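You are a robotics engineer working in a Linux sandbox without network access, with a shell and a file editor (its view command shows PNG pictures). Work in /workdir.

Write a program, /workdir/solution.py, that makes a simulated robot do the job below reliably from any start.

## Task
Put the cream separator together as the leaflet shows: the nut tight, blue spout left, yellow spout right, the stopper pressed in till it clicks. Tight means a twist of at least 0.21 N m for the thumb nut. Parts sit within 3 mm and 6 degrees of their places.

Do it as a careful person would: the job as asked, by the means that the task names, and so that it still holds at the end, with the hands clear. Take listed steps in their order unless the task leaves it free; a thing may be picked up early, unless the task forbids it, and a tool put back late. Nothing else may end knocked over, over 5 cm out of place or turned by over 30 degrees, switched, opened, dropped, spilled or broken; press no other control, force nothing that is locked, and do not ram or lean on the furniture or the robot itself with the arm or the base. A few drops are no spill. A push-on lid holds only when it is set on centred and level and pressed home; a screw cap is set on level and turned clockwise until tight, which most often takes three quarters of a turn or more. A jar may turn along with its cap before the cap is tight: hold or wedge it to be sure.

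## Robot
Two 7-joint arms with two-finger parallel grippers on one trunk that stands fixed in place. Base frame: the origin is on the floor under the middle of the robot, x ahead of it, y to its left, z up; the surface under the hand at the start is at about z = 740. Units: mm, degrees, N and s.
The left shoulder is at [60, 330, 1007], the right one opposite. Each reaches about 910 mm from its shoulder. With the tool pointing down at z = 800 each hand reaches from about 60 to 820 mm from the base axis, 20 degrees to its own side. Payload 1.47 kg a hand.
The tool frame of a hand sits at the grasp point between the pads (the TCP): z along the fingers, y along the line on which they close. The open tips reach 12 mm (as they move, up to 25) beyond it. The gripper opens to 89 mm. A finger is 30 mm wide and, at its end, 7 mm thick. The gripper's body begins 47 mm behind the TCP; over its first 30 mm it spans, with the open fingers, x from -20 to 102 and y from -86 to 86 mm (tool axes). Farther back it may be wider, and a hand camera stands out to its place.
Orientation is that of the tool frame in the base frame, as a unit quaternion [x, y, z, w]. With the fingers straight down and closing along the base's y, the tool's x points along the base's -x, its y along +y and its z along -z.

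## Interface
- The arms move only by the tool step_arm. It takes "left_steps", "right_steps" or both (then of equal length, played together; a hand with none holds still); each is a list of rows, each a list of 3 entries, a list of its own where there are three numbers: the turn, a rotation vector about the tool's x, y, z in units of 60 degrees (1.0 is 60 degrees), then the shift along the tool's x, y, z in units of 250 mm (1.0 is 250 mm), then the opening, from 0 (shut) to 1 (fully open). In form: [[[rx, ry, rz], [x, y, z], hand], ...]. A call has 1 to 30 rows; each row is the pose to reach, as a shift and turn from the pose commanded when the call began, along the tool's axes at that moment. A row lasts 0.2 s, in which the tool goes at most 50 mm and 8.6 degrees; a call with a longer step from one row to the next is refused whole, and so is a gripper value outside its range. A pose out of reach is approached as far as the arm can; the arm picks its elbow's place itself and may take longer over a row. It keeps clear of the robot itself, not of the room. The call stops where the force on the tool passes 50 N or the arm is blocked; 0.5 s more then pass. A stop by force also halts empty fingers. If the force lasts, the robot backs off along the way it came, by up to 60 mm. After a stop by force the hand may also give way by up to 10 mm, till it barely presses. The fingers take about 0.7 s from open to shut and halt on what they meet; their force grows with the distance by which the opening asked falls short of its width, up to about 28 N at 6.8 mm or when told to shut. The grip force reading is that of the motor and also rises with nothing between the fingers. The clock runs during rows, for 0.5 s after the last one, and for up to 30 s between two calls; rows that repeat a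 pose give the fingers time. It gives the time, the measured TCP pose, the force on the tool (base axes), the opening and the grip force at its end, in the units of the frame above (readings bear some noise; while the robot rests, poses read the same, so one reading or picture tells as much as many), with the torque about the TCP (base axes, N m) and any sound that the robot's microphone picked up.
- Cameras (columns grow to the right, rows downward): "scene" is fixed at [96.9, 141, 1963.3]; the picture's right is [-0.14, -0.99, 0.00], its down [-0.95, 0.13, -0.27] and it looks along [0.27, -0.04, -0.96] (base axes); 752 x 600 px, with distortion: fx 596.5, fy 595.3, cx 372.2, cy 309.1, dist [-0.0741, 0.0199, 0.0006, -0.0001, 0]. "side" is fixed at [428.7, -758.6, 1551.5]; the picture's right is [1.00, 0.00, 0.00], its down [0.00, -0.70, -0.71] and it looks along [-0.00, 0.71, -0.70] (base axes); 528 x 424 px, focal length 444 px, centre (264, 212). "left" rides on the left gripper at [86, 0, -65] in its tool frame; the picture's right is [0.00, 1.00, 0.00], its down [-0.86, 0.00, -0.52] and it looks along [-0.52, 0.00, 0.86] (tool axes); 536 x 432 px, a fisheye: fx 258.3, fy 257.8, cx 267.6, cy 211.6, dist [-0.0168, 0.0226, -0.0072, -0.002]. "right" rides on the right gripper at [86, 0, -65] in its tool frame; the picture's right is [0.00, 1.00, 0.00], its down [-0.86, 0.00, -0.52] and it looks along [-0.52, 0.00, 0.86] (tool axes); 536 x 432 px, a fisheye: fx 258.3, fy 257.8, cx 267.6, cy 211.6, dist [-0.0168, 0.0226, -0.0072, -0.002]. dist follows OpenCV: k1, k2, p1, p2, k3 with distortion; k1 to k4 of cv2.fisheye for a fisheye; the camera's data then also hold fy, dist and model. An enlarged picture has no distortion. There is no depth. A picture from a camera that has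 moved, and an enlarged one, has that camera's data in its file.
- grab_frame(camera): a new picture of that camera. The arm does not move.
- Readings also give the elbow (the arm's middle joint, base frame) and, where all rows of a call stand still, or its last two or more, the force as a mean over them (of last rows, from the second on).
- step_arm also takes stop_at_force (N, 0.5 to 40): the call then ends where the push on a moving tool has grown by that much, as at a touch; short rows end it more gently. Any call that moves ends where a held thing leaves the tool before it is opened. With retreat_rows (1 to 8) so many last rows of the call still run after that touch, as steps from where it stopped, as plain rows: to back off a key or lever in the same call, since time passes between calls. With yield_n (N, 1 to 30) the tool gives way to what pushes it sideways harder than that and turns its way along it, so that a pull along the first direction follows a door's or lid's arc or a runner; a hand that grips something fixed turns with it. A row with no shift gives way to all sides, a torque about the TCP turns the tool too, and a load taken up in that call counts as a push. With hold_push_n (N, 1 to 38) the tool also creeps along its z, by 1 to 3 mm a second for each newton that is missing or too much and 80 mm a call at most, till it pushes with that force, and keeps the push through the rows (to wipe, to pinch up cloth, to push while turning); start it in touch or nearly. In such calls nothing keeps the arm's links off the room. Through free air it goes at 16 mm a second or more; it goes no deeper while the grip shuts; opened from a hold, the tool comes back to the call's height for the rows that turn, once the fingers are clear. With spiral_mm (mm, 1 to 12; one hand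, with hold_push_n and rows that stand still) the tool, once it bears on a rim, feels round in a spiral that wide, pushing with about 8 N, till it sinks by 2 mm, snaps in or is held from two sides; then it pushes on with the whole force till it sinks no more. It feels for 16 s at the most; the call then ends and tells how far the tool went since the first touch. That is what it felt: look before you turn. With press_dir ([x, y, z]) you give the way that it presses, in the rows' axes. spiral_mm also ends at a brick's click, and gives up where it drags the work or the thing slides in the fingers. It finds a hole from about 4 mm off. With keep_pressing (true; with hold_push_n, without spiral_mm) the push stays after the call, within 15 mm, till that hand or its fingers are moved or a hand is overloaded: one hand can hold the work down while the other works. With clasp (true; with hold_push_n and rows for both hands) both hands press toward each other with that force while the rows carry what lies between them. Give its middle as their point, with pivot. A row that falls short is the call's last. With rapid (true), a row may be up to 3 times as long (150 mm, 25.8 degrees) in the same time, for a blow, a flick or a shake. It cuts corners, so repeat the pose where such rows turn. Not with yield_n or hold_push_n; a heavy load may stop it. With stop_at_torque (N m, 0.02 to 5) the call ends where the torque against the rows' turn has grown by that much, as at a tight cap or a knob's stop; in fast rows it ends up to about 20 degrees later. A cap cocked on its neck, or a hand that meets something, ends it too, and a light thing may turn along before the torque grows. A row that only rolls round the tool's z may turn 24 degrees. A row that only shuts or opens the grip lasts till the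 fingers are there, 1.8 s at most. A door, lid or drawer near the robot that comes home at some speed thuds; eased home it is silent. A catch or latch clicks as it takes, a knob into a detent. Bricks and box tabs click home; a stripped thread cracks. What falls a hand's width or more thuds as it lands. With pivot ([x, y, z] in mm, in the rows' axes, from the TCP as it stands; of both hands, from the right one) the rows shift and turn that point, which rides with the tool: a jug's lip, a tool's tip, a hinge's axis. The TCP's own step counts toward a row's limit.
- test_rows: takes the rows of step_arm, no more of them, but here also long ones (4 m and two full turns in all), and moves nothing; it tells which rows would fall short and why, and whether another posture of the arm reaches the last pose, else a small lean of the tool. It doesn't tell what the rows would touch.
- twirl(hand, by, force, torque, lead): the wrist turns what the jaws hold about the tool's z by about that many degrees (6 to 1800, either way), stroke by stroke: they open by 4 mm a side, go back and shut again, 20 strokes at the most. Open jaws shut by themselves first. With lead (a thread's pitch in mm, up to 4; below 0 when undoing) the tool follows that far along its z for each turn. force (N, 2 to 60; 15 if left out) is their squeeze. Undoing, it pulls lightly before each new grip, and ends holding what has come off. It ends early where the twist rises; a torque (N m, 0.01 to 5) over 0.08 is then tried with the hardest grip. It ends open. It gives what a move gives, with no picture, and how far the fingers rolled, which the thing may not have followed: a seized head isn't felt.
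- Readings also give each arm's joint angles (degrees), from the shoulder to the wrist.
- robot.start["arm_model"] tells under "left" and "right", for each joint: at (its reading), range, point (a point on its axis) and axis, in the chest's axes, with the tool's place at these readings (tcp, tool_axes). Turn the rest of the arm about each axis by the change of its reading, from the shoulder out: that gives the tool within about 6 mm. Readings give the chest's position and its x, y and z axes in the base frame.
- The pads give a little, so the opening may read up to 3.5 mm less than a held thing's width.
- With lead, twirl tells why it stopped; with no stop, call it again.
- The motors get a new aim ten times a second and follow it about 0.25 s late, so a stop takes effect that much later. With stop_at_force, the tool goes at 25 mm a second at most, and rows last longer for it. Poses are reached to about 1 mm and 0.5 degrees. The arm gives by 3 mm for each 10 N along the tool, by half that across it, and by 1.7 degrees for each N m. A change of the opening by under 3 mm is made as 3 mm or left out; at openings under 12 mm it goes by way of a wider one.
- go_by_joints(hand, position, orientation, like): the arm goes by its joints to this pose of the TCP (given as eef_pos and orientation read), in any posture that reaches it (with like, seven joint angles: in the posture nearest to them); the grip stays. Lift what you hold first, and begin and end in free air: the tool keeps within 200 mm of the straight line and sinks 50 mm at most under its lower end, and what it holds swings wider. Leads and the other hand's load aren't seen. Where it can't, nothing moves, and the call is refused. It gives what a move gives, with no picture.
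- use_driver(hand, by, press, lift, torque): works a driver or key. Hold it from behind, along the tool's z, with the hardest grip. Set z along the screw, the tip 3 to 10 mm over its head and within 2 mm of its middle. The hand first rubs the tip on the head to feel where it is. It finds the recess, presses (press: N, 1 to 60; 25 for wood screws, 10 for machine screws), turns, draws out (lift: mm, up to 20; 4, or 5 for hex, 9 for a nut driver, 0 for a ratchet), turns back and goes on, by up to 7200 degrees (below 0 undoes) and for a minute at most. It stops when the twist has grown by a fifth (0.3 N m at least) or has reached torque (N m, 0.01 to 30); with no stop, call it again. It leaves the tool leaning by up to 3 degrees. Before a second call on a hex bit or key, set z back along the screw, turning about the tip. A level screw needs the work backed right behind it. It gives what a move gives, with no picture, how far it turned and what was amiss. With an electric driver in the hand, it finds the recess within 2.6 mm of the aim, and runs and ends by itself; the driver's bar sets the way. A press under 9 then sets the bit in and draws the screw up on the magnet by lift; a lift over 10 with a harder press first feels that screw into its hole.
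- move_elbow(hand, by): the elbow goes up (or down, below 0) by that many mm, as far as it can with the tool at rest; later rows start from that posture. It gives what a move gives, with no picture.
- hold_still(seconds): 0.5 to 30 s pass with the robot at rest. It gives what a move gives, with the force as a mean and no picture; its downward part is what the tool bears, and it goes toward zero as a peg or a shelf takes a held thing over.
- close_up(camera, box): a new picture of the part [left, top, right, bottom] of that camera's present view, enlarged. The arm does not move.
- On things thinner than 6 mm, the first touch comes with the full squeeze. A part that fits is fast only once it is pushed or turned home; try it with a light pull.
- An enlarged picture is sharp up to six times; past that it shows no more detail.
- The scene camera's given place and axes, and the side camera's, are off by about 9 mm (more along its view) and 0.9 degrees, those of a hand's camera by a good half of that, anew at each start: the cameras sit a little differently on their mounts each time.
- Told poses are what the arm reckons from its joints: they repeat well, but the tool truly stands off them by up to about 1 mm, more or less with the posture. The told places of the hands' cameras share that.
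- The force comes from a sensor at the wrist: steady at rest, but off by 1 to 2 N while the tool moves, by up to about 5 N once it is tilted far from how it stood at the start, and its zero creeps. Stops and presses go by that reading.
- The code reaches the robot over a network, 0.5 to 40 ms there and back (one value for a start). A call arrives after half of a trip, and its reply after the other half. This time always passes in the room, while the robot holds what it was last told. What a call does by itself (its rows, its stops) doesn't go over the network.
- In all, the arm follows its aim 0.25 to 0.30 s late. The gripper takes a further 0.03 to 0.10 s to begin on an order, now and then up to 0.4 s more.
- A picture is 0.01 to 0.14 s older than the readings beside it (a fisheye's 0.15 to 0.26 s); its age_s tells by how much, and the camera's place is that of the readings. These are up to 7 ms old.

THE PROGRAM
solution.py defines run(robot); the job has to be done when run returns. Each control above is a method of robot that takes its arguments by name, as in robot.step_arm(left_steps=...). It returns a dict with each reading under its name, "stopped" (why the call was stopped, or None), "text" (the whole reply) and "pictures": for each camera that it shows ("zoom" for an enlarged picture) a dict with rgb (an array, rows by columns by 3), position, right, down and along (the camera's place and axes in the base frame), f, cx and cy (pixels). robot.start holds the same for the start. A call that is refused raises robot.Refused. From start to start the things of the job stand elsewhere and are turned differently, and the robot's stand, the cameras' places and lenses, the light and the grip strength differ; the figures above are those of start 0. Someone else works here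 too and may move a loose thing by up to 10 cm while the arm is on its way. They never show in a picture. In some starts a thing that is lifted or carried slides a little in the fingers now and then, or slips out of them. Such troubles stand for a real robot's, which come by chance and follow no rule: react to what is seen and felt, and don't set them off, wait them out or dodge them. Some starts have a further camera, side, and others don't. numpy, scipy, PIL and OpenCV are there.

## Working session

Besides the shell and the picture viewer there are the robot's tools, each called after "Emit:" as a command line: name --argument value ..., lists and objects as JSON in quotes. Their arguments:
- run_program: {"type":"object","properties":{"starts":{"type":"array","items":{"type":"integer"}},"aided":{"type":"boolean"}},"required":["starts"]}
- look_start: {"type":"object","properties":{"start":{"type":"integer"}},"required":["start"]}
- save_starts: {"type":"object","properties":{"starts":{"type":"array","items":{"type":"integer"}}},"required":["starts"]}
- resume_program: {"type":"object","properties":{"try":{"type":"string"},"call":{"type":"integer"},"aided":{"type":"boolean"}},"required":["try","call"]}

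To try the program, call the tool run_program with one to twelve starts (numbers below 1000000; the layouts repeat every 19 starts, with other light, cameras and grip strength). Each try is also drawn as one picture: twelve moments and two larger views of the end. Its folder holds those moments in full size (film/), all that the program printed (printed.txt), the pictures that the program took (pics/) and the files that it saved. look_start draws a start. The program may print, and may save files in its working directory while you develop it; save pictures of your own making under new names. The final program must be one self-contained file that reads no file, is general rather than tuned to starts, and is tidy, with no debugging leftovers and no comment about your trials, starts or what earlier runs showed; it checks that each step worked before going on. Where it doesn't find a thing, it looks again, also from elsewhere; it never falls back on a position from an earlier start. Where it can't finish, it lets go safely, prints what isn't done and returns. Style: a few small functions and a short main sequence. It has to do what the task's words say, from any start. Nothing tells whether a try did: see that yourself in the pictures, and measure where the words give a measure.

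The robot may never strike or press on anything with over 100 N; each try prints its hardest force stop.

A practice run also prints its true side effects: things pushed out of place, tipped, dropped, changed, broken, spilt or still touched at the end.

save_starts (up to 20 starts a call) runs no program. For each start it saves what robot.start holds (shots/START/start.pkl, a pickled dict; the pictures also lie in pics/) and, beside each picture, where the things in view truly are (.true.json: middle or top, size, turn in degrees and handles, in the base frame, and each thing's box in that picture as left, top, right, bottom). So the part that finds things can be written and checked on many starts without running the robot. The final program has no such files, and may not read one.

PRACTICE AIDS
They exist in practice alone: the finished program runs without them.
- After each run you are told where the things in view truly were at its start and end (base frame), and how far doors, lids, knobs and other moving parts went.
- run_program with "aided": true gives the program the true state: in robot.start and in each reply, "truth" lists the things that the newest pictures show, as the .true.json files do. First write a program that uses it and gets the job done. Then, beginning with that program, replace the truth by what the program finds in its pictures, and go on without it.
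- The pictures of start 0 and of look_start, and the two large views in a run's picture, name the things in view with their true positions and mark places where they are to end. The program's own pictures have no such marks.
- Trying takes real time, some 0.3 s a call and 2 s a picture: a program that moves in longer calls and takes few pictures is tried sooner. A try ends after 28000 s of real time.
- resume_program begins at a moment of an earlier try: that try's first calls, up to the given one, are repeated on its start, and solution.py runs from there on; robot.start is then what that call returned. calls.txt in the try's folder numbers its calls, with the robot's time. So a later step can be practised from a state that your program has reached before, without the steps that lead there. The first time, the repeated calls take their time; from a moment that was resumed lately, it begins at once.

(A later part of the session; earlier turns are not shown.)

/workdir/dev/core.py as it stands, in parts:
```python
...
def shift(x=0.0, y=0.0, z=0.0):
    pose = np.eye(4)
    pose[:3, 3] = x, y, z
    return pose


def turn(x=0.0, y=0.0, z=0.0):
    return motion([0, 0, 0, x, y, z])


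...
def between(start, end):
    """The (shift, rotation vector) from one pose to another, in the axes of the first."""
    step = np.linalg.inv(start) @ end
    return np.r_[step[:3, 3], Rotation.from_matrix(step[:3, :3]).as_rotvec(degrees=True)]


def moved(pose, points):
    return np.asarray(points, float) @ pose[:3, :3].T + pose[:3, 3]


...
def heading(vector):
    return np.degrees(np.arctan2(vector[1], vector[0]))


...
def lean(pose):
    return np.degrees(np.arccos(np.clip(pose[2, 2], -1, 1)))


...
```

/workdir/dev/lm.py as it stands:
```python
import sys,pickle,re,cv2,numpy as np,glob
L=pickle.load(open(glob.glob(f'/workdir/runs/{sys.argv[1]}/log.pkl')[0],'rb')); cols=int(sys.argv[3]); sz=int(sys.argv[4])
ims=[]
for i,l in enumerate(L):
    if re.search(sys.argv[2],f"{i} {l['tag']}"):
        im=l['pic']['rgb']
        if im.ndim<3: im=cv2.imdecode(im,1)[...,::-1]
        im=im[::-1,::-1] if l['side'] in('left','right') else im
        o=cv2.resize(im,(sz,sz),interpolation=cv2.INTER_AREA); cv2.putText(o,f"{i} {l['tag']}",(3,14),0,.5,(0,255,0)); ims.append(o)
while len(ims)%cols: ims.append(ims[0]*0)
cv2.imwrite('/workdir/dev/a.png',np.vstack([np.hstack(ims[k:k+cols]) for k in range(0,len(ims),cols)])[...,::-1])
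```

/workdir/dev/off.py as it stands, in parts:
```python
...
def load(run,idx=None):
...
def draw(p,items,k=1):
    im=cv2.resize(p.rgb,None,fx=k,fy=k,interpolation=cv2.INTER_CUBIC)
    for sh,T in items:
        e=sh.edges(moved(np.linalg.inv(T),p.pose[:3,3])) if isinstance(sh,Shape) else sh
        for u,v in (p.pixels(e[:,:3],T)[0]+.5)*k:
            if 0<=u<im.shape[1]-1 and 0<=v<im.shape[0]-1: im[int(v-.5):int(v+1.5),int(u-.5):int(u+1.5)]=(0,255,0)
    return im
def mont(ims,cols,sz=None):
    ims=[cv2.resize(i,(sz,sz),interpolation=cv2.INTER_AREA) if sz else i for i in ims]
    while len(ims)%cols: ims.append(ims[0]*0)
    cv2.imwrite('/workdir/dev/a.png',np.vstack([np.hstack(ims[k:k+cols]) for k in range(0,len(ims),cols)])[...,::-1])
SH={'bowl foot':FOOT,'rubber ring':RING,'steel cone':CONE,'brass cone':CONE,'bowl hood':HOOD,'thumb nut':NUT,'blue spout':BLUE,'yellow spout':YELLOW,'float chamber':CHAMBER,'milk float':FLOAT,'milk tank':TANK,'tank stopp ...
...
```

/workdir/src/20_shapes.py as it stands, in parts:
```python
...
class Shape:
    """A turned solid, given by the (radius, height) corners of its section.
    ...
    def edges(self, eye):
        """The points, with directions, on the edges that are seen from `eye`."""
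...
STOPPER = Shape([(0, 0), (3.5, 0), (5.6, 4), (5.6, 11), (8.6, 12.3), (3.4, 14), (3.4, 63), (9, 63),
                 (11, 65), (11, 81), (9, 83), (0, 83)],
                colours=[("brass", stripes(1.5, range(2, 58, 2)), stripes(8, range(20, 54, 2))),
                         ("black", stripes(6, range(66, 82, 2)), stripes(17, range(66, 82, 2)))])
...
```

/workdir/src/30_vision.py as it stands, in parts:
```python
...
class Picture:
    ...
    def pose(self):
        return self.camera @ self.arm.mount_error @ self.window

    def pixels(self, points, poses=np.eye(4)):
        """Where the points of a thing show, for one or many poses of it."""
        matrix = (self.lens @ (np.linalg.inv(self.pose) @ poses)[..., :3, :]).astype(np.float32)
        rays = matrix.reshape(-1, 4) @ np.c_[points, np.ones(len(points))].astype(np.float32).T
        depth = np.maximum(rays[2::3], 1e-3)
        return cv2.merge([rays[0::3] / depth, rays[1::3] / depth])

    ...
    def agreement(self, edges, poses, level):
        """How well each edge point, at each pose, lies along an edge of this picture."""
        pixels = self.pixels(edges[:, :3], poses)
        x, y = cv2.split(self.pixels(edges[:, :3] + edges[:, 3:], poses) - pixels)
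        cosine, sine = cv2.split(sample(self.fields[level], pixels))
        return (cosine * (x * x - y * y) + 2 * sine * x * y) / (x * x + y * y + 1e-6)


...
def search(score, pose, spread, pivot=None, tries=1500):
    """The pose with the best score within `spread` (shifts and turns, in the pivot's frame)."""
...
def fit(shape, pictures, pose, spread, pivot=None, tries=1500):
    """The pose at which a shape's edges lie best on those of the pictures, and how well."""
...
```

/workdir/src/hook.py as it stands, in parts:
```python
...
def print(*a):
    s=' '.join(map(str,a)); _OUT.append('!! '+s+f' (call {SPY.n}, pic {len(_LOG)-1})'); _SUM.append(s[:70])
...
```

```bash
cd /workdir && cat runs/015_start30/dbg.txt | tail -62
```

```text
 lower [0.7 -0.6 2.5]
 twirl [1.2 -0.4 159.7] None
 twirl [0.4 -0.3 156.1] None
 twirl [0.1 0.0 156.3] the twist at the wrist rose to the torque asked for
 inspect p47 ev18 d[0.6 -0.2 1.0 0.0 0.0 0.0] err[0.6 0.2 0.5] lean0/0
 SEATED 
== blue spout call 238 t 527 cpu 123
 plan right tw-117 tilt0 [550 -293 799] tw59 tilt0 [530 -50 849]
 hover p49 ev43 d[0.3 -0.0 0.0 0.0 0.0 -0.0] err[0.1 -0.0 0.5] lean0/0
 down [-0.1 0.3 0.2 0.2 -0.0 0.0]
 held p50 ev35 d[0.1 -0.5 0.6 4.5 -0.2 0.0] err[-0.1 -0.5 -0.1] lean4/4 w9.4
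 held p51 ev36 d[0.4 1.1 -0.0 0.0 -0.0 0.0] err[0.2 -0.2 -0.4] lean0/0 w9.4
 lower [-0.1 -0.1 0.7]
 inspect p52 ev25 d[-0.6 -0.1 -0.4 0.0 0.0 0.0] err[-0.7 0.2 -0.9] lean0/0
 SEATED 
== yellow spout call 264 t 572 cpu 131
 plan right tw14 tilt0 [636 -326 796] tw-102 tilt0 [628 -36 891]
 hover p54 ev43 d[0.1 0.4 0.0 0.0 0.0 0.0] err[0.3 0.3 0.0] lean0/0
 down [-0.6 0.5 0.5 0.4 -0.1 -0.1]
 held p55 ev36 d[-1.3 -0.6 -0.3 4.4 -0.6 0.0] err[0.8 0.6 -0.1] lean4/5 w9.4
 held p56 ev35 d[0.2 -0.2 0.7 -0.0 0.0 0.0] err[0.5 0.2 -0.0] lean0/0 w9.4
 lower [-0.4 1.2 0.5]
 inspect p57 ev21 d[-2.4 2.6 -1.0 0.0 0.0 1.0] err[-1.0 1.5 -1.0] lean0/0
 NOT SEATED 
== float chamber call 287 t 607 cpu 139
 plan right tw1 tilt0 [490 -452 790] tw-3 tilt0 [555 -6 927]
 hover p59 ev33 d[0.1 0.1 0.0 0.0 0.0 0.0] err[-0.4 -0.1 0.0] lean0/0
 down [0.4 0.3 0.4 0.1 0.1 -0.1]
 held p60 ev29 d[0.8 -1.1 -0.2 4.2 0.1 -0.0] err[0.5 -0.0 -0.3] lean4/5 w9.4
 held p61 ev28 d[0.1 -0.2 -0.4 -0.0 -0.0 -0.0] err[-0.2 0.6 -0.9] lean0/0 w9.4
 lower [-0.1 0.6 0.8]
 inspect p62 ev32 d[-0.6 0.4 -0.4 0.0 0.0 0.0] err[-0.7 0.5 -0.4] lean0/0
 SEATED 
== milk float call 310 t 640 cpu 146
 plan left tw-4 tilt8 [731 379 780] tw6 tilt8 [577 -48 929]
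 hover p64 ev20 d[0.8 0.3 0.0 0.0 0.0 0.0] err[-0.0 0.5 0.0] lean0/0
 down [-0.5 0.3 0.2 -0.1 -0.1 -0.1]
 held p65 ev17 d[-1.3 1.2 0.7 0.0 -0.0 -0.0] err[-0.4 0.8 -1.7] lean0/0 w13.7
 lower [-0.2 0.0 -0.8]
 inspect p66 ev19 d[-0.6 0.3 -3.5 -0.2 -0.3 0.0] err[-0.6 0.9 -3.5] lean0/0
 SEATED 
== milk tank call 333 t 675 cpu 151
 plan right tw30 tilt0 [646 -482 823] tw-5 tilt0 [545 10 996]
 hover p68 ev51 d[0.1 -0.0 0.0 0.0 0.0 0.0] err[-0.7 0.0 0.5] lean0/0
 down [-0.0 0.1 0.7 0.0 0.0 -0.1]
 held p69 ev46 d[-0.3 -0.4 1.6 0.2 -0.1 -0.0] err[-0.8 -0.8 -0.5] lean0/0 w5.0
 lower [0.1 0.3 0.7]
 inspect p70 ev62 d[0.1 1.3 -0.4 0.0 0.0 0.0] err[-0.0 0.4 -0.9] lean0/0
 SEATED 
== tank stopper call 355 t 708 cpu 155
 plan left tw-6 tilt15 [621 113 840] tw6 tilt15 [574 -46 1016]
 hover p72 ev15 d[-0.4 0.1 0.0 0.0 0.0 0.0] err[-0.5 0.5 0.5] lean0/0
 down [-0.4 -0.3 0.2 -0.2 0.0 0.1]
 held p73 ev10 d[-0.4 0.2 1.9 0.2 -0.1 -0.0] err[0.1 0.5 -1.3] lean0/1 w21.6
 lower [0.5 -0.1 0.2]
 press 15 [0.3 -0.3 0.3] False
 press 26 [0.6 -0.8 0.2] False
  call 382: snap None
 press 38 [-0.2 0.5 -0.9] True
 inspect p74 ev27 d[0.6 0.2 -1.0 0.0 0.0 0.0] err[0.5 0.6 -1.0] lean0/0
 SEATED 
!! The separator is put together. (call 386, pic 74)
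```

```bash
cd /workdir && cat > dev/tr.py <<'E'
import sys,pickle,glob,re
L=pickle.load(open(glob.glob(f'/workdir/runs/{sys.argv[1]}/log.pkl')[0],'rb'))
for i in range(int(sys.argv[2]),min(len(L),int(sys.argv[3])+1)):
    l=L[i]; print(i,l['tag'],l['call'],'|',' ; '.join(f"{t['name']} {t['centre']} t{t['tilt']}" for t in l['truth'] or [] if re.search(sys.argv[4],t['name'])))
E
python dev/tr.py 015_start21 73 82 'tank|float|spout'; sed -n '405,428p' runs/015_start21/calls.txt | cut -c1-220; ls runs/015_start21
```

```text
73 inspect milk tank 369 | blue spout [480.0, -68.0, 816.0] t0 ; yellow spout [479.0, -132.0, 859.0] t0 ; float chamber [481.0, -101.0, 898.0] t0 ; milk float [482.0, -101.0, 900.0] t0 ; milk tank [481.0, -100.0, 951.0] t0 ; tank stopper [741.0, -15.0, 750.0] t88
74 view 373 | blue spout [480.0, -68.0, 816.0] t0 ; yellow spout [479.0, -132.0, 859.0] t0 ; float chamber [481.0, -101.0, 898.0] t0 ; milk float [482.0, -101.0, 900.0] t0 ; milk tank [481.0, -100.0, 951.0] t0 ; tank stopper [741.0, -15.0, 750.0] t88
75 hover2 tank stopper 378 | blue spout [480.0, -68.0, 816.0] t0 ; yellow spout [479.0, -132.0, 859.0] t0 ; float chamber [481.0, -101.0, 898.0] t0 ; milk float [482.0, -101.0, 900.0] t0 ; milk tank [481.0, -100.0, 951.0] t0 ; tank stopper [741.0, -15.0, 750.0] t88
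76 view 385 | blue spout [479.0, -69.0, 816.0] t0 ; yellow spout [477.0, -134.0, 859.0] t0 ; float chamber [475.0, -102.0, 898.0] t0 ; milk float [449.0, -110.0, 903.0] t12 ; milk tank [465.0, -106.0, 955.0] t29 ; tank stopper [741.0, -15.0, 750.0] t88
77 hover2 tank stopper 390 | blue spout [479.0, -69.0, 816.0] t0 ; yellow spout [477.0, -134.0, 859.0] t0 ; float chamber [475.0, -102.0, 898.0] t0 ; milk float [449.0, -110.0, 903.0] t12 ; milk tank [465.0, -106.0, 955.0] t29 ; tank stopper [741.0, -15.0, 750.0] t88
78 held tank stopper 397 | blue spout [480.0, -70.0, 816.0] t0 ; yellow spout [480.0, -136.0, 859.0] t0 ; float chamber [481.0, -105.0, 898.0] t0 ; milk float [455.0, -114.0, 903.0] t12 ; milk tank [478.0, -108.0, 953.0] t19 ; tank stopper [420.0, 205.0, 918.0] t46
79 held tank stopper 410 | blue spout [480.0, -70.0, 816.0] t0 ; yellow spout [480.0, -136.0, 859.0] t0 ; float chamber [481.0, -105.0, 898.0] t0 ; milk float [455.0, -114.0, 903.0] t12 ; milk tank [479.0, -107.0, 952.0] t18 ; tank stopper [419.0, 205.0, 918.0] t46
80 held tank stopper 415 | blue spout [480.0, -70.0, 816.0] t0 ; yellow spout [480.0, -136.0, 859.0] t0 ; float chamber [481.0, -105.0, 898.0] t0 ; milk float [455.0, -114.0, 903.0] t12 ; milk tank [479.0, -107.0, 952.0] t18 ; tank stopper [481.0, -100.0, 1050.0] t1
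81 view 435 | blue spout [479.0, -70.0, 816.0] t0 ; yellow spout [480.0, -136.0, 859.0] t0 ; float chamber [479.0, -105.0, 898.0] t0 ; milk float [453.0, -115.0, 903.0] t12 ; milk tank [477.0, -107.0, 952.0] t18 ; tank stopper [497.0, -94.0, 929.0] t88
82 hover tank stopper 440 | blue spout [479.0, -70.0, 816.0] t0 ; yellow spout [480.0, -136.0, 859.0] t0 ; float chamber [479.0, -105.0, 898.0] t0 ; milk float [453.0, -115.0, 903.0] t12 ; milk tank [477.0, -107.0, 952.0] t18 ; tank stopper [497.0, -94.0, 929.0] t88
405 806.4 s step_arm
406 807.9 s step_arm
407 812.7 s step_arm
408 813.4 s step_arm
409 814.4 s hold_still
410 814.5 s close_up
411 817.1 s step_arm
412 822.2 s step_arm
413 823.4 s step_arm
414 824.4 s hold_still
415 824.4 s close_up
416 825.7 s step_arm
417 829.0 s step_arm
418 833.8 s step_arm
419 834.5 s step_arm
420 835.5 s step_arm
421 836.6 s step_arm
422 837.8 s step_arm
423 838.7 s step_arm
424 839.9 s step_arm
425 842.4 s step_arm
426 844.9 s step_arm
427 847.5 s step_arm
428 848.8 s step_arm
calls.txt
dbg.txt
film
film.png
log.pkl
pics
printed.txt
solution.py
```

```bash
cd /workdir && python dev/lm.py 015_start21 '^(73|75|77|78|79|80) ' 3 430
```

```text
(no output)
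```

View /workdir/dev/a.png

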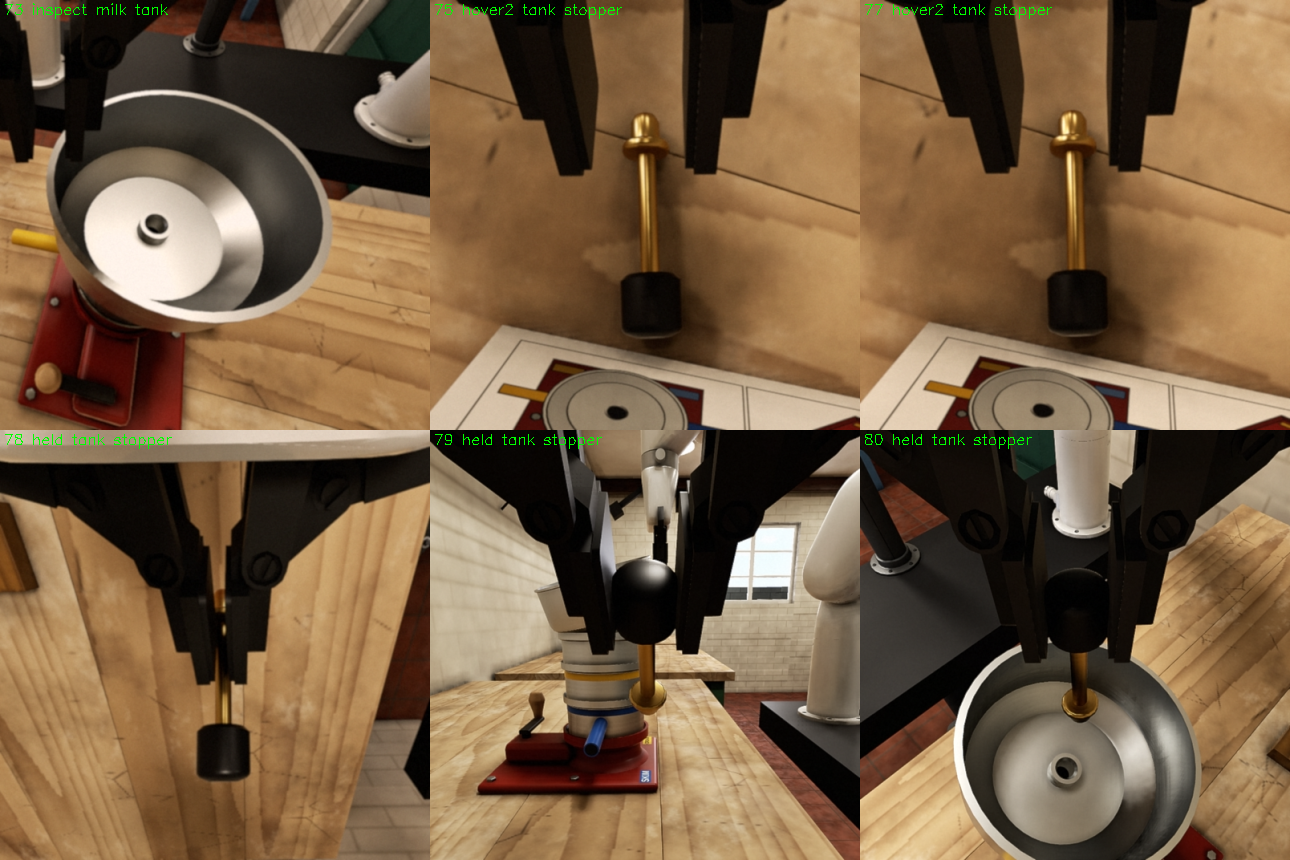

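```bash
cd /workdir && ls runs/015_start21/film; sed -n '370,392p' runs/015_start21/calls.txt; python - <<'E'
import pickle,numpy as np
L=pickle.load(open('runs/015_start21/log.pkl','rb'))
for i in (74,75,77): print(L[i]['rd'])
s=pickle.load(open('shots/2/start.pkl','rb'))
import pprint; pprint.pprint(s['arm_model'],width=200)
E
```

```text
00_0s.png
01_27s.png
02_57s.png
03_80s.png
04_138s.png
05_179s.png
06_244s.png
07_305s.png
08_380s.png
09_570s.png
10_739s.png
11_911s.png
370 747.6 s step_arm
371 750.1 s step_arm
372 751.1 s hold_still
373 751.1 s close_up
374 753.8 s test_rows
375 754.8 s step_arm
376 758.0 s step_arm
377 759.0 s hold_still
378 759.0 s close_up
379 762.6 s step_arm
380 763.5 s step_arm
381 764.4 s step_arm
382 767.5 s step_arm
383 768.5 s step_arm
384 769.5 s hold_still
385 769.5 s close_up
386 771.8 s test_rows
387 773.3 s step_arm
388 775.6 s step_arm
389 776.6 s hold_still
390 776.6 s close_up
391 780.8 s step_arm
392 781.9 s step_arm
{'right_eef_pos': [662.6, -51.1, 1068.6], 'right_orientation': [0.968, 0.213, 0.134, -0.029], 'right_ft_force': [0.7, -0.4, 0.4], 'right_mean force': [0.75, -0.45, 0.46], 'right_wrist_torque': [0.05, 0.12, 0.02], 'right_width': 88.8, 'right_grip_force': 0.1, 'right_joint angles': [23.8, 25.8, 1.5, 70.9, -0.9, 67.6, 0.5], 'right_elbow': [219.0, -258.1, 1248.1]}
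{'right_eef_pos': [724.4, -20.9, 839.6], 'right_orientation': [0.968, 0.161, 0.189, -0.032], 'right_ft_force': [1.1, -0.6, 0.6], 'right_mean force': [1.05, -0.52, 0.56], 'right_wrist_torque': [0.05, 0.18, 0.05], 'right_width': 20.8, 'right_grip_force': 0.1, 'right_joint angles': [25.7, 45.5, -0.4, 79.8, -3.8, 32.8, 9.3], 'right_elbow': [282.0, -224.0, 1175.1]}
{'right_eef_pos': [724.8, -21.5, 840.2], 'right_orientation': [0.968, 0.164, 0.189, -0.031], 'right_ft_force': [1.0, -0.8, 0.7], 'right_mean force': [1.0, -0.75, 0.72], 'right_wrist_torque': [0.08, 0.18, 0.06], 'right_width': 20.3, 'right_grip_force': 0.1, 'right_joint angles': [25.1, 45.5, 0.3, 79.8, -4.6, 32.9, 9.4], 'right_elbow': [282.1, -225.0, 1175.0]}
{'left': {'at': [81.51, -22.23, -47.47, 114.09, -16.38, 81.79, -141.36],
          'axis': [[0.0, 0.0, -1.0], [0.989, 0.1477, 0.0], [0.0559, -0.3742, -0.9257], [0.5678, 0.7745, -0.2788], [-0.7726, 0.6183, 0.1443], [0.6249, 0.7807, 0.0002], [0.0011, -0.0011, 1.0]],
          'point': [[60.0, 330.0, 0.0], [60.0, 330.0, 0.0], [43.6, 439.6, 271.2], [86.7, 412.9, 284.6], [373.4, 211.4, 308.8], [373.4, 211.4, 308.8], [432.6, 164.1, 211.7]],
          'range': [[-175.0, 175.0], [-116.0, 118.0], [-175.0, 175.0], [-3.0, 181.0], [-175.0, 175.0], [-95.0, 178.0], [-175.0, 175.0]],
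          'slides': [False, False, False, False, False, False, False],
          'tcp': [432.4, 164.2, 61.9],
          'tool_axes': [[-1.0, 0.0006, 0.0011], [0.0006, 1.0, 0.0011], [-0.0011, 0.0011, -1.0]]},
 'right': {'at': [63.97, -31.45, -24.77, 117.16, -12.65, 91.86, -137.94],
           'axis': [[0.0, 0.0, 1.0], [-0.8986, 0.4388, 0.0], [-0.2289, -0.4689, 0.8531], [-0.6591, 0.7196, 0.2186], [0.7419, 0.6698, 0.0321], [-0.6701, 0.7423, -0.0004], [0.0, -0.0005, -1.0]],
           'point': [[60.0, -330.0, 0.0], [60.0, -330.0, 0.0], [-7.1, -467.4, 250.0], [30.5, -440.5, 274.8], [294.2, -225.3, 361.4], [294.2, -225.3, 361.4], [350.6, -174.4, 264.4]],
           'range': [[-175.0, 175.0], [-116.0, 118.0], [-175.0, 175.0], [-3.0, 181.0], [-175.0, 175.0], [-95.0, 178.0], [-175.0, 175.0]],
           'slides': [False, False, False, False, False, False, False],
           'tcp': [350.6, -174.5, 114.6],
           'tool_axes': [[-1.0, -0.0003, 0.0], [-0.0003, 1.0, -0.0005], [0.0, -0.0005, -1.0]]}}
```

View /workdir/runs/015_start21/film.png

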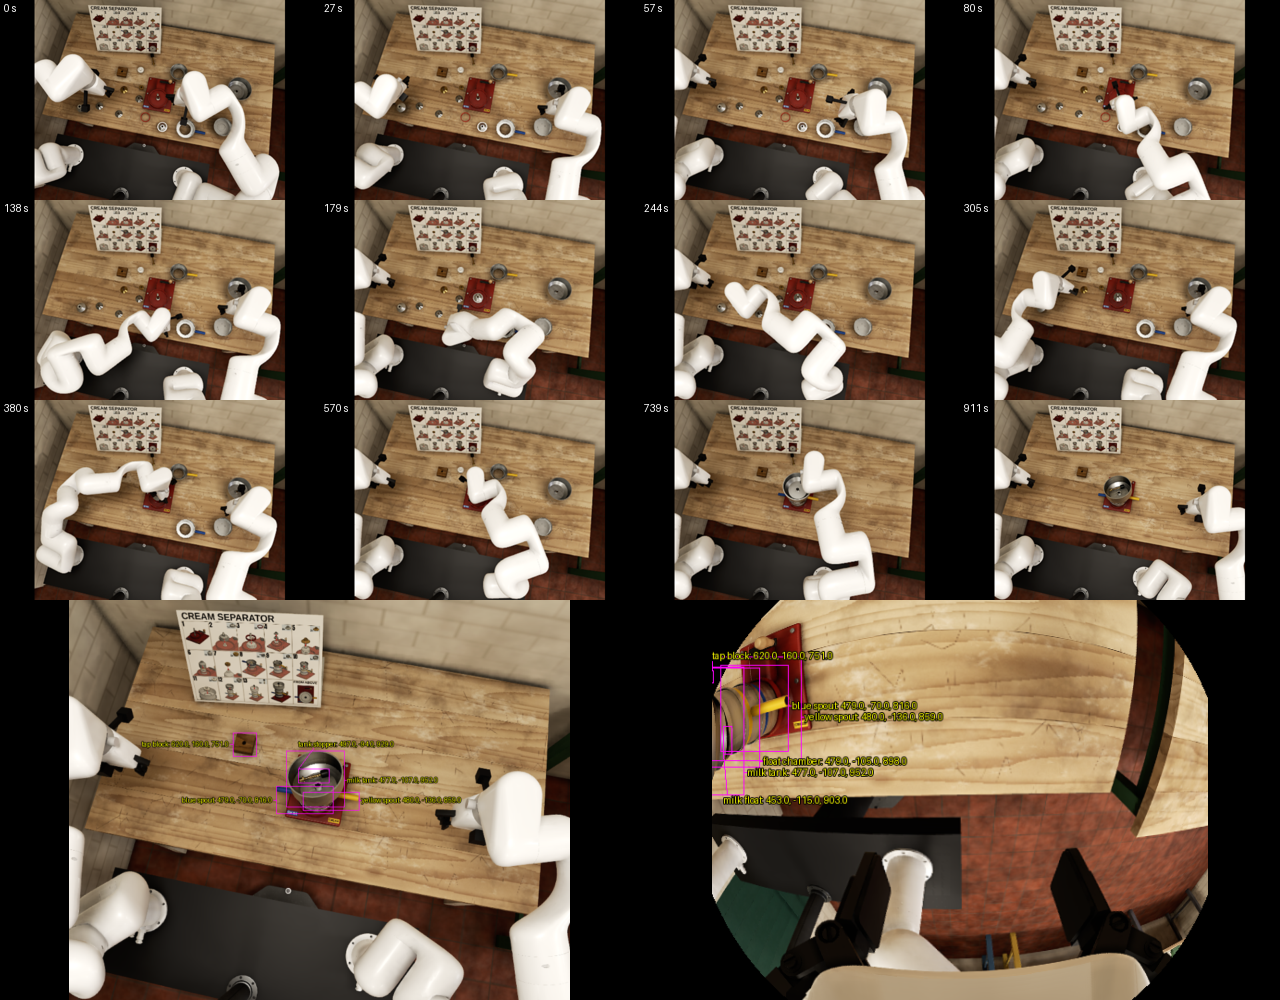

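```bash
cd /workdir/dev && cat > t4.py <<'E'
from off import *
A,P=load('015_start19',[21,23,72,73]); A2,P2=load('015_start30',[57,73])
ims=[]
for p in [P[21],P[23],P[72],P[73],P2[57],P2[73]]:
    n,T,_=p.fits[-1]; ims.append(draw(p,[(SH[n],T)]))
mont(ims,3,430)
E
python t4.py
```

```text
(no output)
```

View /workdir/dev/a.png

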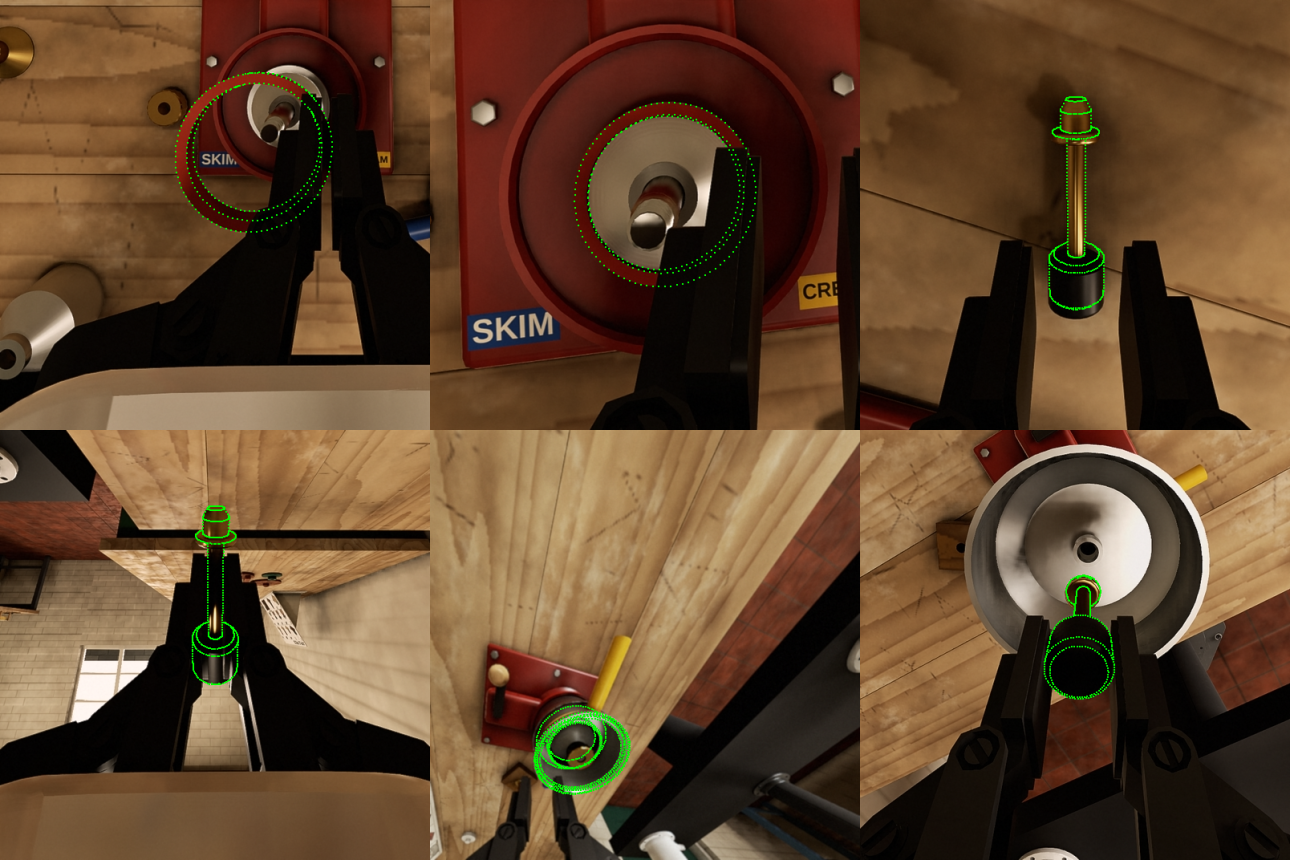

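```bash
cd /workdir && cat runs/015_start{19,21,30}/printed.txt | grep -o 'base.*'; python - <<'E'
import pickle,numpy as np
from scipy.spatial.transform import Rotation as R
for s in (19,21,30):
    L=pickle.load(open(f'runs/015_start{s}/log.pkl','rb')); out={'left':[],'right':[]}
    for l in L:
        sd=l['side']; rd=l['rd']; sh=np.array([60,330*(1 if sd=='left' else -1),1007.])
        p=np.array(rd[sd+'_eef_pos']); M=R.from_quat(rd[sd+'_orientation']).as_matrix(); q=M.T@(sh-p); w=p+M@np.r_[76*q[:2]/np.hypot(*q[:2]),-247]
        a=(w-sh)/np.linalg.norm(w-sh); e=np.array(rd[sd+'_elbow'])-sh; side=np.cross([0,0,1],a); side/=np.linalg.norm(side); up=np.cross(a,side)
        out[sd].append(int(np.degrees(np.arctan2(e@side,e@up))))
    for k,v in out.items(): print(s,k,*v)
E
python - <<'E'
import json,glob
for s in range(19):
    T=json.load(open(glob.glob(f'/workdir/shots/{s}/pics/*scene.true.json')[0]))
    T=T if isinstance(T,list) else T.get('things',T)
    print(s,[(t['name'][-7:],t['centre'],t['yaw'],t['tilt']) for t in T if 'stopper' in t['name'] or 'block' in t['name']])
E
```

```text
base [430 100] elbow 490 1076 real 1042
base [480 -100] elbow 382 1148 real 1134
base [580 -50] elbow 446 1108 real 934
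19 left 6 47 4 6 3 0 4 -8 4 12 -2 -8 -9 -9 19 6 1 1 21 -11 1 1 -10 -14 1 1 16 0 1 1 12 9 0 0 -1 -11 2 -2 -2 -2 -1 0 8 9 4 8 3 4 8 4 5 9 4 9 4 5 10 5
19 right -5 0 -2 24 -24 0 -51 16 15 14 23 20 19 -27 -20 -30 -29 -29 18 7 -28 -29 -29 1 -25 -29 -28
21 left 2 6 0 3 -8 14 2 30 -31 -38 -37 -32 -22 -36 -36 -26 24 -21 16 35 35 -22 -13 41 40 21 35 32 34 33 -12 46
21 right -43 -3 -1 -10 -1 -5 13 -2 0 2 0 -3 0 4 -10 0 0 3 -7 0 0 0 -10 0 -1 6 10 2 3 3 0 -7 -1 -2 -2 -9 -2 0 0 0 0 13 0 0 0 0 -1 0 -8 -29 -37 -27 -27 -43 -17
30 left 4 2 -20 -17 12 -17 -2 2 0 1 2 -1 0 21 5 -16 -16 -16 -19 -11 -11 15 -21 -26 -25 -4 -29 -26 4 -3 -9 0 0 0 -2 0 0
30 right -22 28 29 49 61 17 28 -8 21 21 22 -18 10 19 17 25 24 8 7 -21 9 2 1 1 0 11 21 23 21 -34 -20 26 29 27 -38 -53 -49 -50
0 [('stopper', [684.0, 109.0, 750.0], -57.0, 88), ('p block', [570.0, 360.0, 751.0], -90.0, 0)]
1 [('stopper', [734.0, 255.0, 750.0], 160.0, 88)]
2 [('stopper', [741.0, -15.0, 750.0], -83.0, 88), ('p block', [620.0, 160.0, 751.0], -90.0, 0)]
3 [('stopper', [603.0, 113.0, 750.0], 135.0, 88), ('p block', [620.0, 210.0, 751.0], -90.0, 0)]
4 [('stopper', [668.0, 101.0, 750.0], 70.0, 88), ('p block', [620.0, 210.0, 751.0], -90.0, 0)]
5 [('stopper', [617.0, 82.0, 750.0], -147.0, 88), ('p block', [620.0, 210.0, 751.0], -90.0, 0)]
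6 [('stopper', [634.0, 139.0, 750.0], -120.0, 88), ('p block', [624.0, 210.0, 751.0], -91.0, 0)]
7 [('stopper', [673.0, 130.0, 750.0], -180.0, 88), ('p block', [620.0, 210.0, 751.0], -90.0, 0)]
8 [('stopper', [628.0, 246.0, 750.0], 140.0, 88), ('p block', [552.0, 238.0, 751.0], -58.0, 0)]
9 [('stopper', [706.0, 232.0, 750.0], 71.0, 88)]
10 [('stopper', [599.0, 78.0, 757.0], 134.0, 100)]
11 [('stopper', [627.0, 110.0, 792.0], -123.0, 0), ('p block', [627.0, 110.0, 751.0], -123.0, 0)]
12 [('stopper', [653.0, 205.0, 750.0], -122.0, 88)]
13 [('stopper', [558.0, 414.0, 750.0], 127.0, 88), ('p block', [492.0, 417.0, 751.0], -93.0, 0)]
14 [('stopper', [627.0, 296.0, 750.0], -22.0, 88)]
15 [('stopper', [584.0, 31.0, 750.0], 43.0, 88), ('p block', [570.0, 160.0, 751.0], -90.0, 0)]
16 [('stopper', [642.0, 295.0, 750.0], -43.0, 88), ('p block', [570.0, 310.0, 751.0], -90.0, 0)]
17 [('stopper', [720.0, 180.0, 750.0], 159.0, 88), ('p block', [620.0, 260.0, 751.0], -90.0, 0)]
18 [('stopper', [717.0, 178.0, 750.0], 79.0, 88)]
```

```bash
cd /workdir/dev && cat > t4.py <<'E'
from off import *
A,P=load('015_start19',[72,75]); A2,P2=load('015_start21',[75,77,79])
ims=[]
for p in [P[72],P[75],P2[75],P2[77]]:
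    n,T,_=p.fits[-1]
    t=[t for t in p.truth if 'stopper' in t['name']][0]
    T=shift(*t['centre'][:2],750)@turn(z=heading(T[:3,2]))@turn(y=88)@shift(z=-41.5)
    mid=shift(*moved(T,(0,0,41.5)))@turn(z=heading(T[:3,2]))
    T2,s=fit(STOPPER,[p],T,(4,4,0,0,0,4),mid); print(between(T,T2),s*np.sqrt(STOPPER.length),t['size'] if 'size' in t else t)
    k=4; im=draw(p,[(STOPPER,T2)],k); u,v=(p.pixels(np.array([[0,0,41.5]]),T2)[0,0]*k).astype(int)
    ims.append(im[v-480:v+480,u-160:u+160])
mont(ims,4)
E
python t4.py
```

```text
[-0.08 -1.03 -2.24 -0.77  0.    0.03] 10.894460169041446 [22.0, 22.0, 83.0]
[-0.06 -0.37 -1.69 -0.45  0.    0.02] 15.403957895107334 [22.0, 22.0, 83.0]
[-0.06 -0.59 -1.82 -0.19 -0.    0.01] 17.192259855469118 [22.0, 22.0, 83.0]
[-0.06 -0.22 -1.58  0.27 -0.   -0.01] 17.98061126846436 [22.0, 22.0, 83.0]
```

View /workdir/dev/a.png

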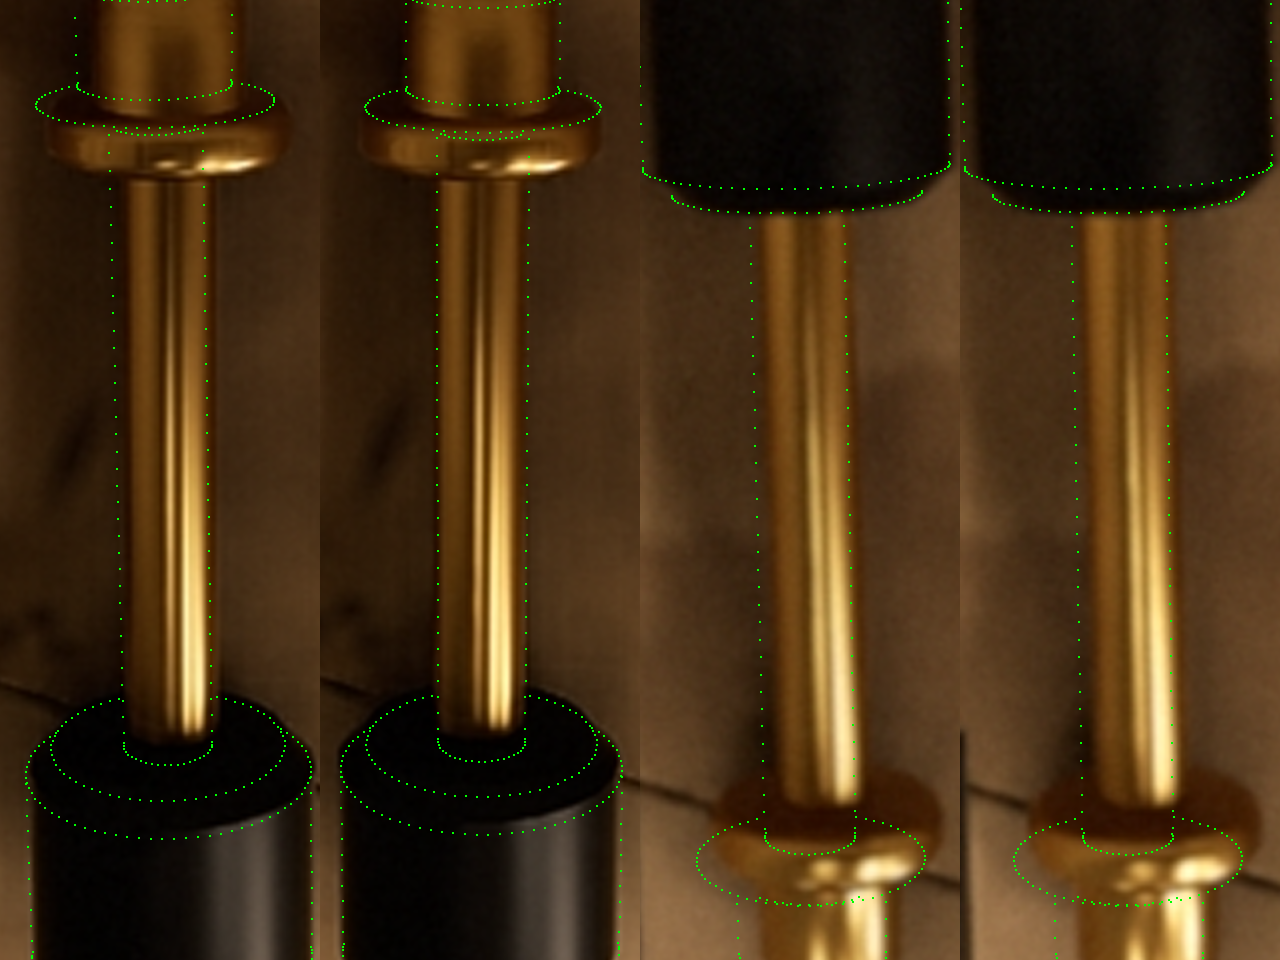

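```bash
cd /workdir/dev && cat > t4.py <<'E'
from off import *
A,P=load('015_start19',[72,75,80]); A2,P2=load('015_start21',[75,77,79])
ims=[]
for p in [P[75],P2[77]]:
    n,T,_=p.fits[-1]
    t=[t for t in p.truth if 'stopper' in t['name']][0]
    T=shift(*t['centre'][:2],750)@turn(z=heading(T[:3,2]))@turn(y=88)@shift(z=-41.5)
    k=12; H,Y=np.meshgrid(np.arange(-10,95,1/k),np.arange(-16,16,1/k))
    px=p.pixels(np.c_[0*H.ravel(),Y.ravel(),H.ravel()],T).reshape(*H.shape,2)
    im=cv2.remap(p.rgb,px,None,cv2.INTER_CUBIC); im=(255*(im/255.)**.55).astype(np.uint8)
    for h in range(-10,95,5):
        for y in range(-15,16,5): cv2.drawMarker(im,((h+10)*k,(y+16)*k),(0,255,0),0,5)
        cv2.putText(im,str(h),((h+10)*k-6,24),0,.4,(255,255,255))
    ims.append(im); print(moved(np.linalg.inv(T),p.pose[:3,3]))
mont(ims,1)
E
python t4.py
```

```text
[-176.88   -1.84  -27.49]
[-185.73    5.12   90.13]
```

View /workdir/dev/a.png

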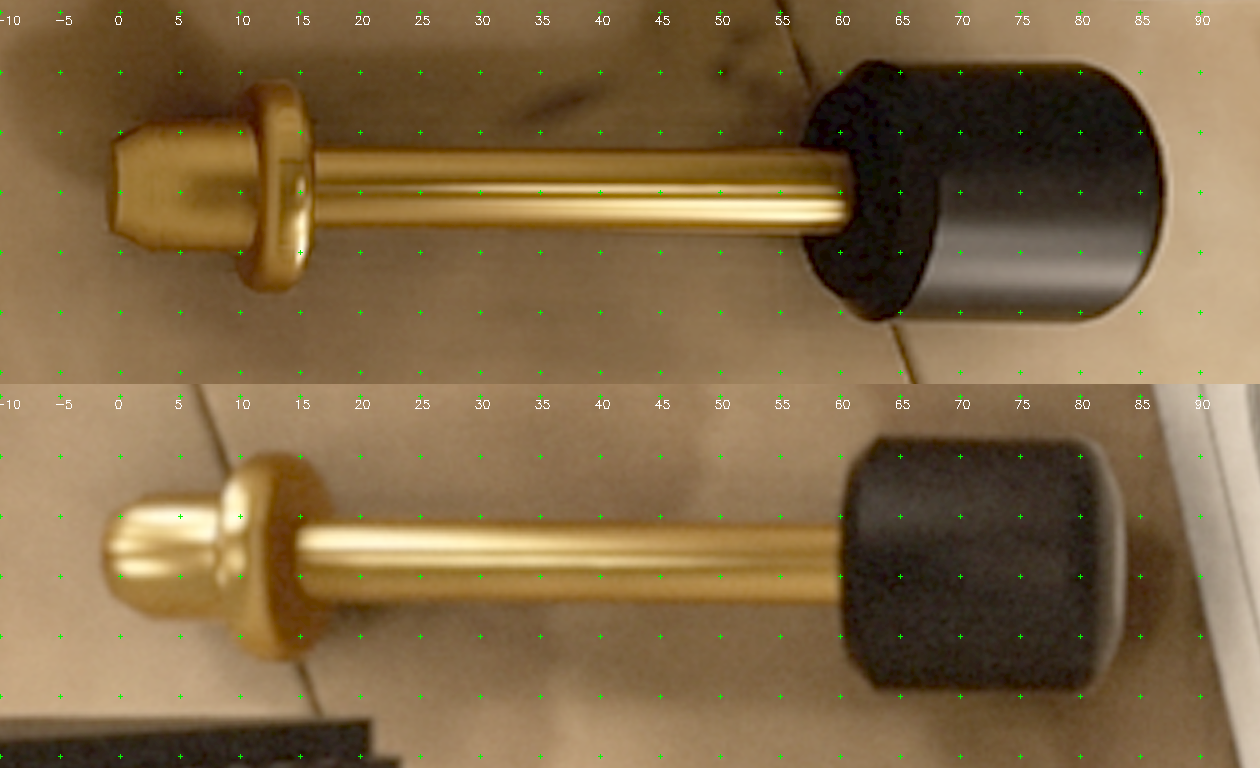

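```bash
cd /workdir/dev && cat > t4.py <<'E'
from off import *
A,P=load('015_start19',[71,72,74,75,80]); A2,P2=load('015_start21',[74,75,77,79])
sec=np.array([(0,0),(3.8,0),(5.3,3),(5.3,11.5),(8.7,12),(8.7,14),(3.3,15),(3.3,60.5),(8.7,60.5),(10.7,63),(10.7,80),(8.7,82.7),(0,82.7)])
obs=[]
for p in [P[71],P[72],P[75],P[80],P2[74],P2[75],P2[77]]:
    T=(P[72] if p.arm.side=='left' else P2[75]).fits[-1][1]
    t=[t for t in p.truth if 'stopper' in t['name']][0]
    obs.append([p,shift(*t['centre'][:2],749.9)@turn(z=heading(T[:3,2]))@turn(y=87.7)@shift(z=-41.5),np.array(t['centre'])])
def sc(sec):
    S=Shape(sec); return np.mean([p.agreement(S.edges(moved(np.linalg.inv(T),p.pose[:3,3])),T[None],2).mean() for p,T,_ in obs])
groups=[([1],0),([0,1],1),([2,3],0),([2],1),([3],1),([4,5],0),([4],1),([5],1),([6,7],0),([6],1),([7,8],1),([8],0),([9,10],0),([9],1),([10],1),([11],0),([11,12],1)]
for it in range(3):
    S=Shape(sec,colours=STOPPER.colours)
    for o in obs:
        mid=shift(*moved(o[1],(0,0,41.5)))@turn(z=heading(o[1][:3,2]))
        o[1],s=fit(S,[o[0]],o[1],(3,3,0,0,0,4),mid); F,s2=fit(S,[o[0]],o[1],(4,4,8,0,10,4),mid,5000)
        if it!=1: print(round(s*np.sqrt(S.length)),moved(o[1],(0,0,41.5))-o[2],round(s2*np.sqrt(S.length)),moved(F,(0,0,41.5))-o[2],round(lean(F)))
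    for idx,c in groups:
        def mod(d): s=sec.copy(); s[idx,c]+=d; return s
        sec=max((mod(d) for d in (0,-.15,.15,-.3,.3)),key=sc)
    print(sec.round(1).tolist(),sc(sec))
E
python t4.py
```

```text
27 [ 0.62 -0.01 -0.1 ] 29 [0.98 0.25 0.76] 93
15 [ 1.03  0.01 -0.1 ] 16 [-2.67 -1.51 -6.02] 89
19 [ 0.73  0.22 -0.1 ] 20 [0.82 0.25 0.46] 89
13 [ 0.47  0.27 -0.1 ] 16 [-1.4  -0.7  -4.95] 86
17 [-0.6  -1.06 -0.1 ] 17 [-0.46 -1.05  3.41] 85
18 [ 0.79 -1.21 -0.1 ] 20 [-1.1  -1.45 -8.13] 93
19 [ 0.91 -0.67 -0.1 ] 21 [-0.86 -1.45 -8.1 ] 92
[[0.0, 0.0], [3.5, 0.0], [5.1, 2.8], [5.1, 11.2], [8.7, 11.7], [8.7, 14.3], [3.0, 15.2], [3.0, 60.8], [8.7, 60.8], [10.8, 62.8], [10.8, 80.3], [8.4, 82.6], [0.0, 82.6]] 0.6182311
[[0.0, 0.0], [3.5, 0.0], [4.8, 2.6], [4.8, 11.2], [8.7, 11.4], [8.7, 14.4], [2.7, 15.0], [2.7, 60.8], [8.7, 60.8], [10.8, 63.0], [10.8, 80.6], [8.1, 82.6], [0.0, 82.6]] 0.7060355
28 [ 0.85  0.2  -0.1 ] 30 [1.06 0.2  0.97] 93
21 [ 0.89  0.25 -0.1 ] 16 [-2.83 -1.22 -4.96] 90
24 [ 0.54  0.45 -0.1 ] 25 [ 0.48  0.43 -0.22] 88
20 [ 0.58  0.5  -0.1 ] 18 [-0.64 -0.03 -3.17] 86
19 [-0.93 -1.57 -0.1 ] 19 [-0.72 -1.78 -0.02] 85
22 [ 0.7  -0.93 -0.1 ] 22 [ 0.76 -0.87  0.38] 87
23 [ 0.92 -0.79 -0.1 ] 23 [ 1.01 -0.73  0.65] 87
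[[0.0, 0.0], [3.4, 0.0], [4.6, 2.3], [4.6, 11.4], [8.5, 11.2], [8.5, 14.6], [2.7, 15.0], [2.7, 60.8], [8.7, 60.8], [10.7, 63.0], [10.7, 80.6], [8.1, 82.6], [0.0, 82.6]] 0.73356813
```

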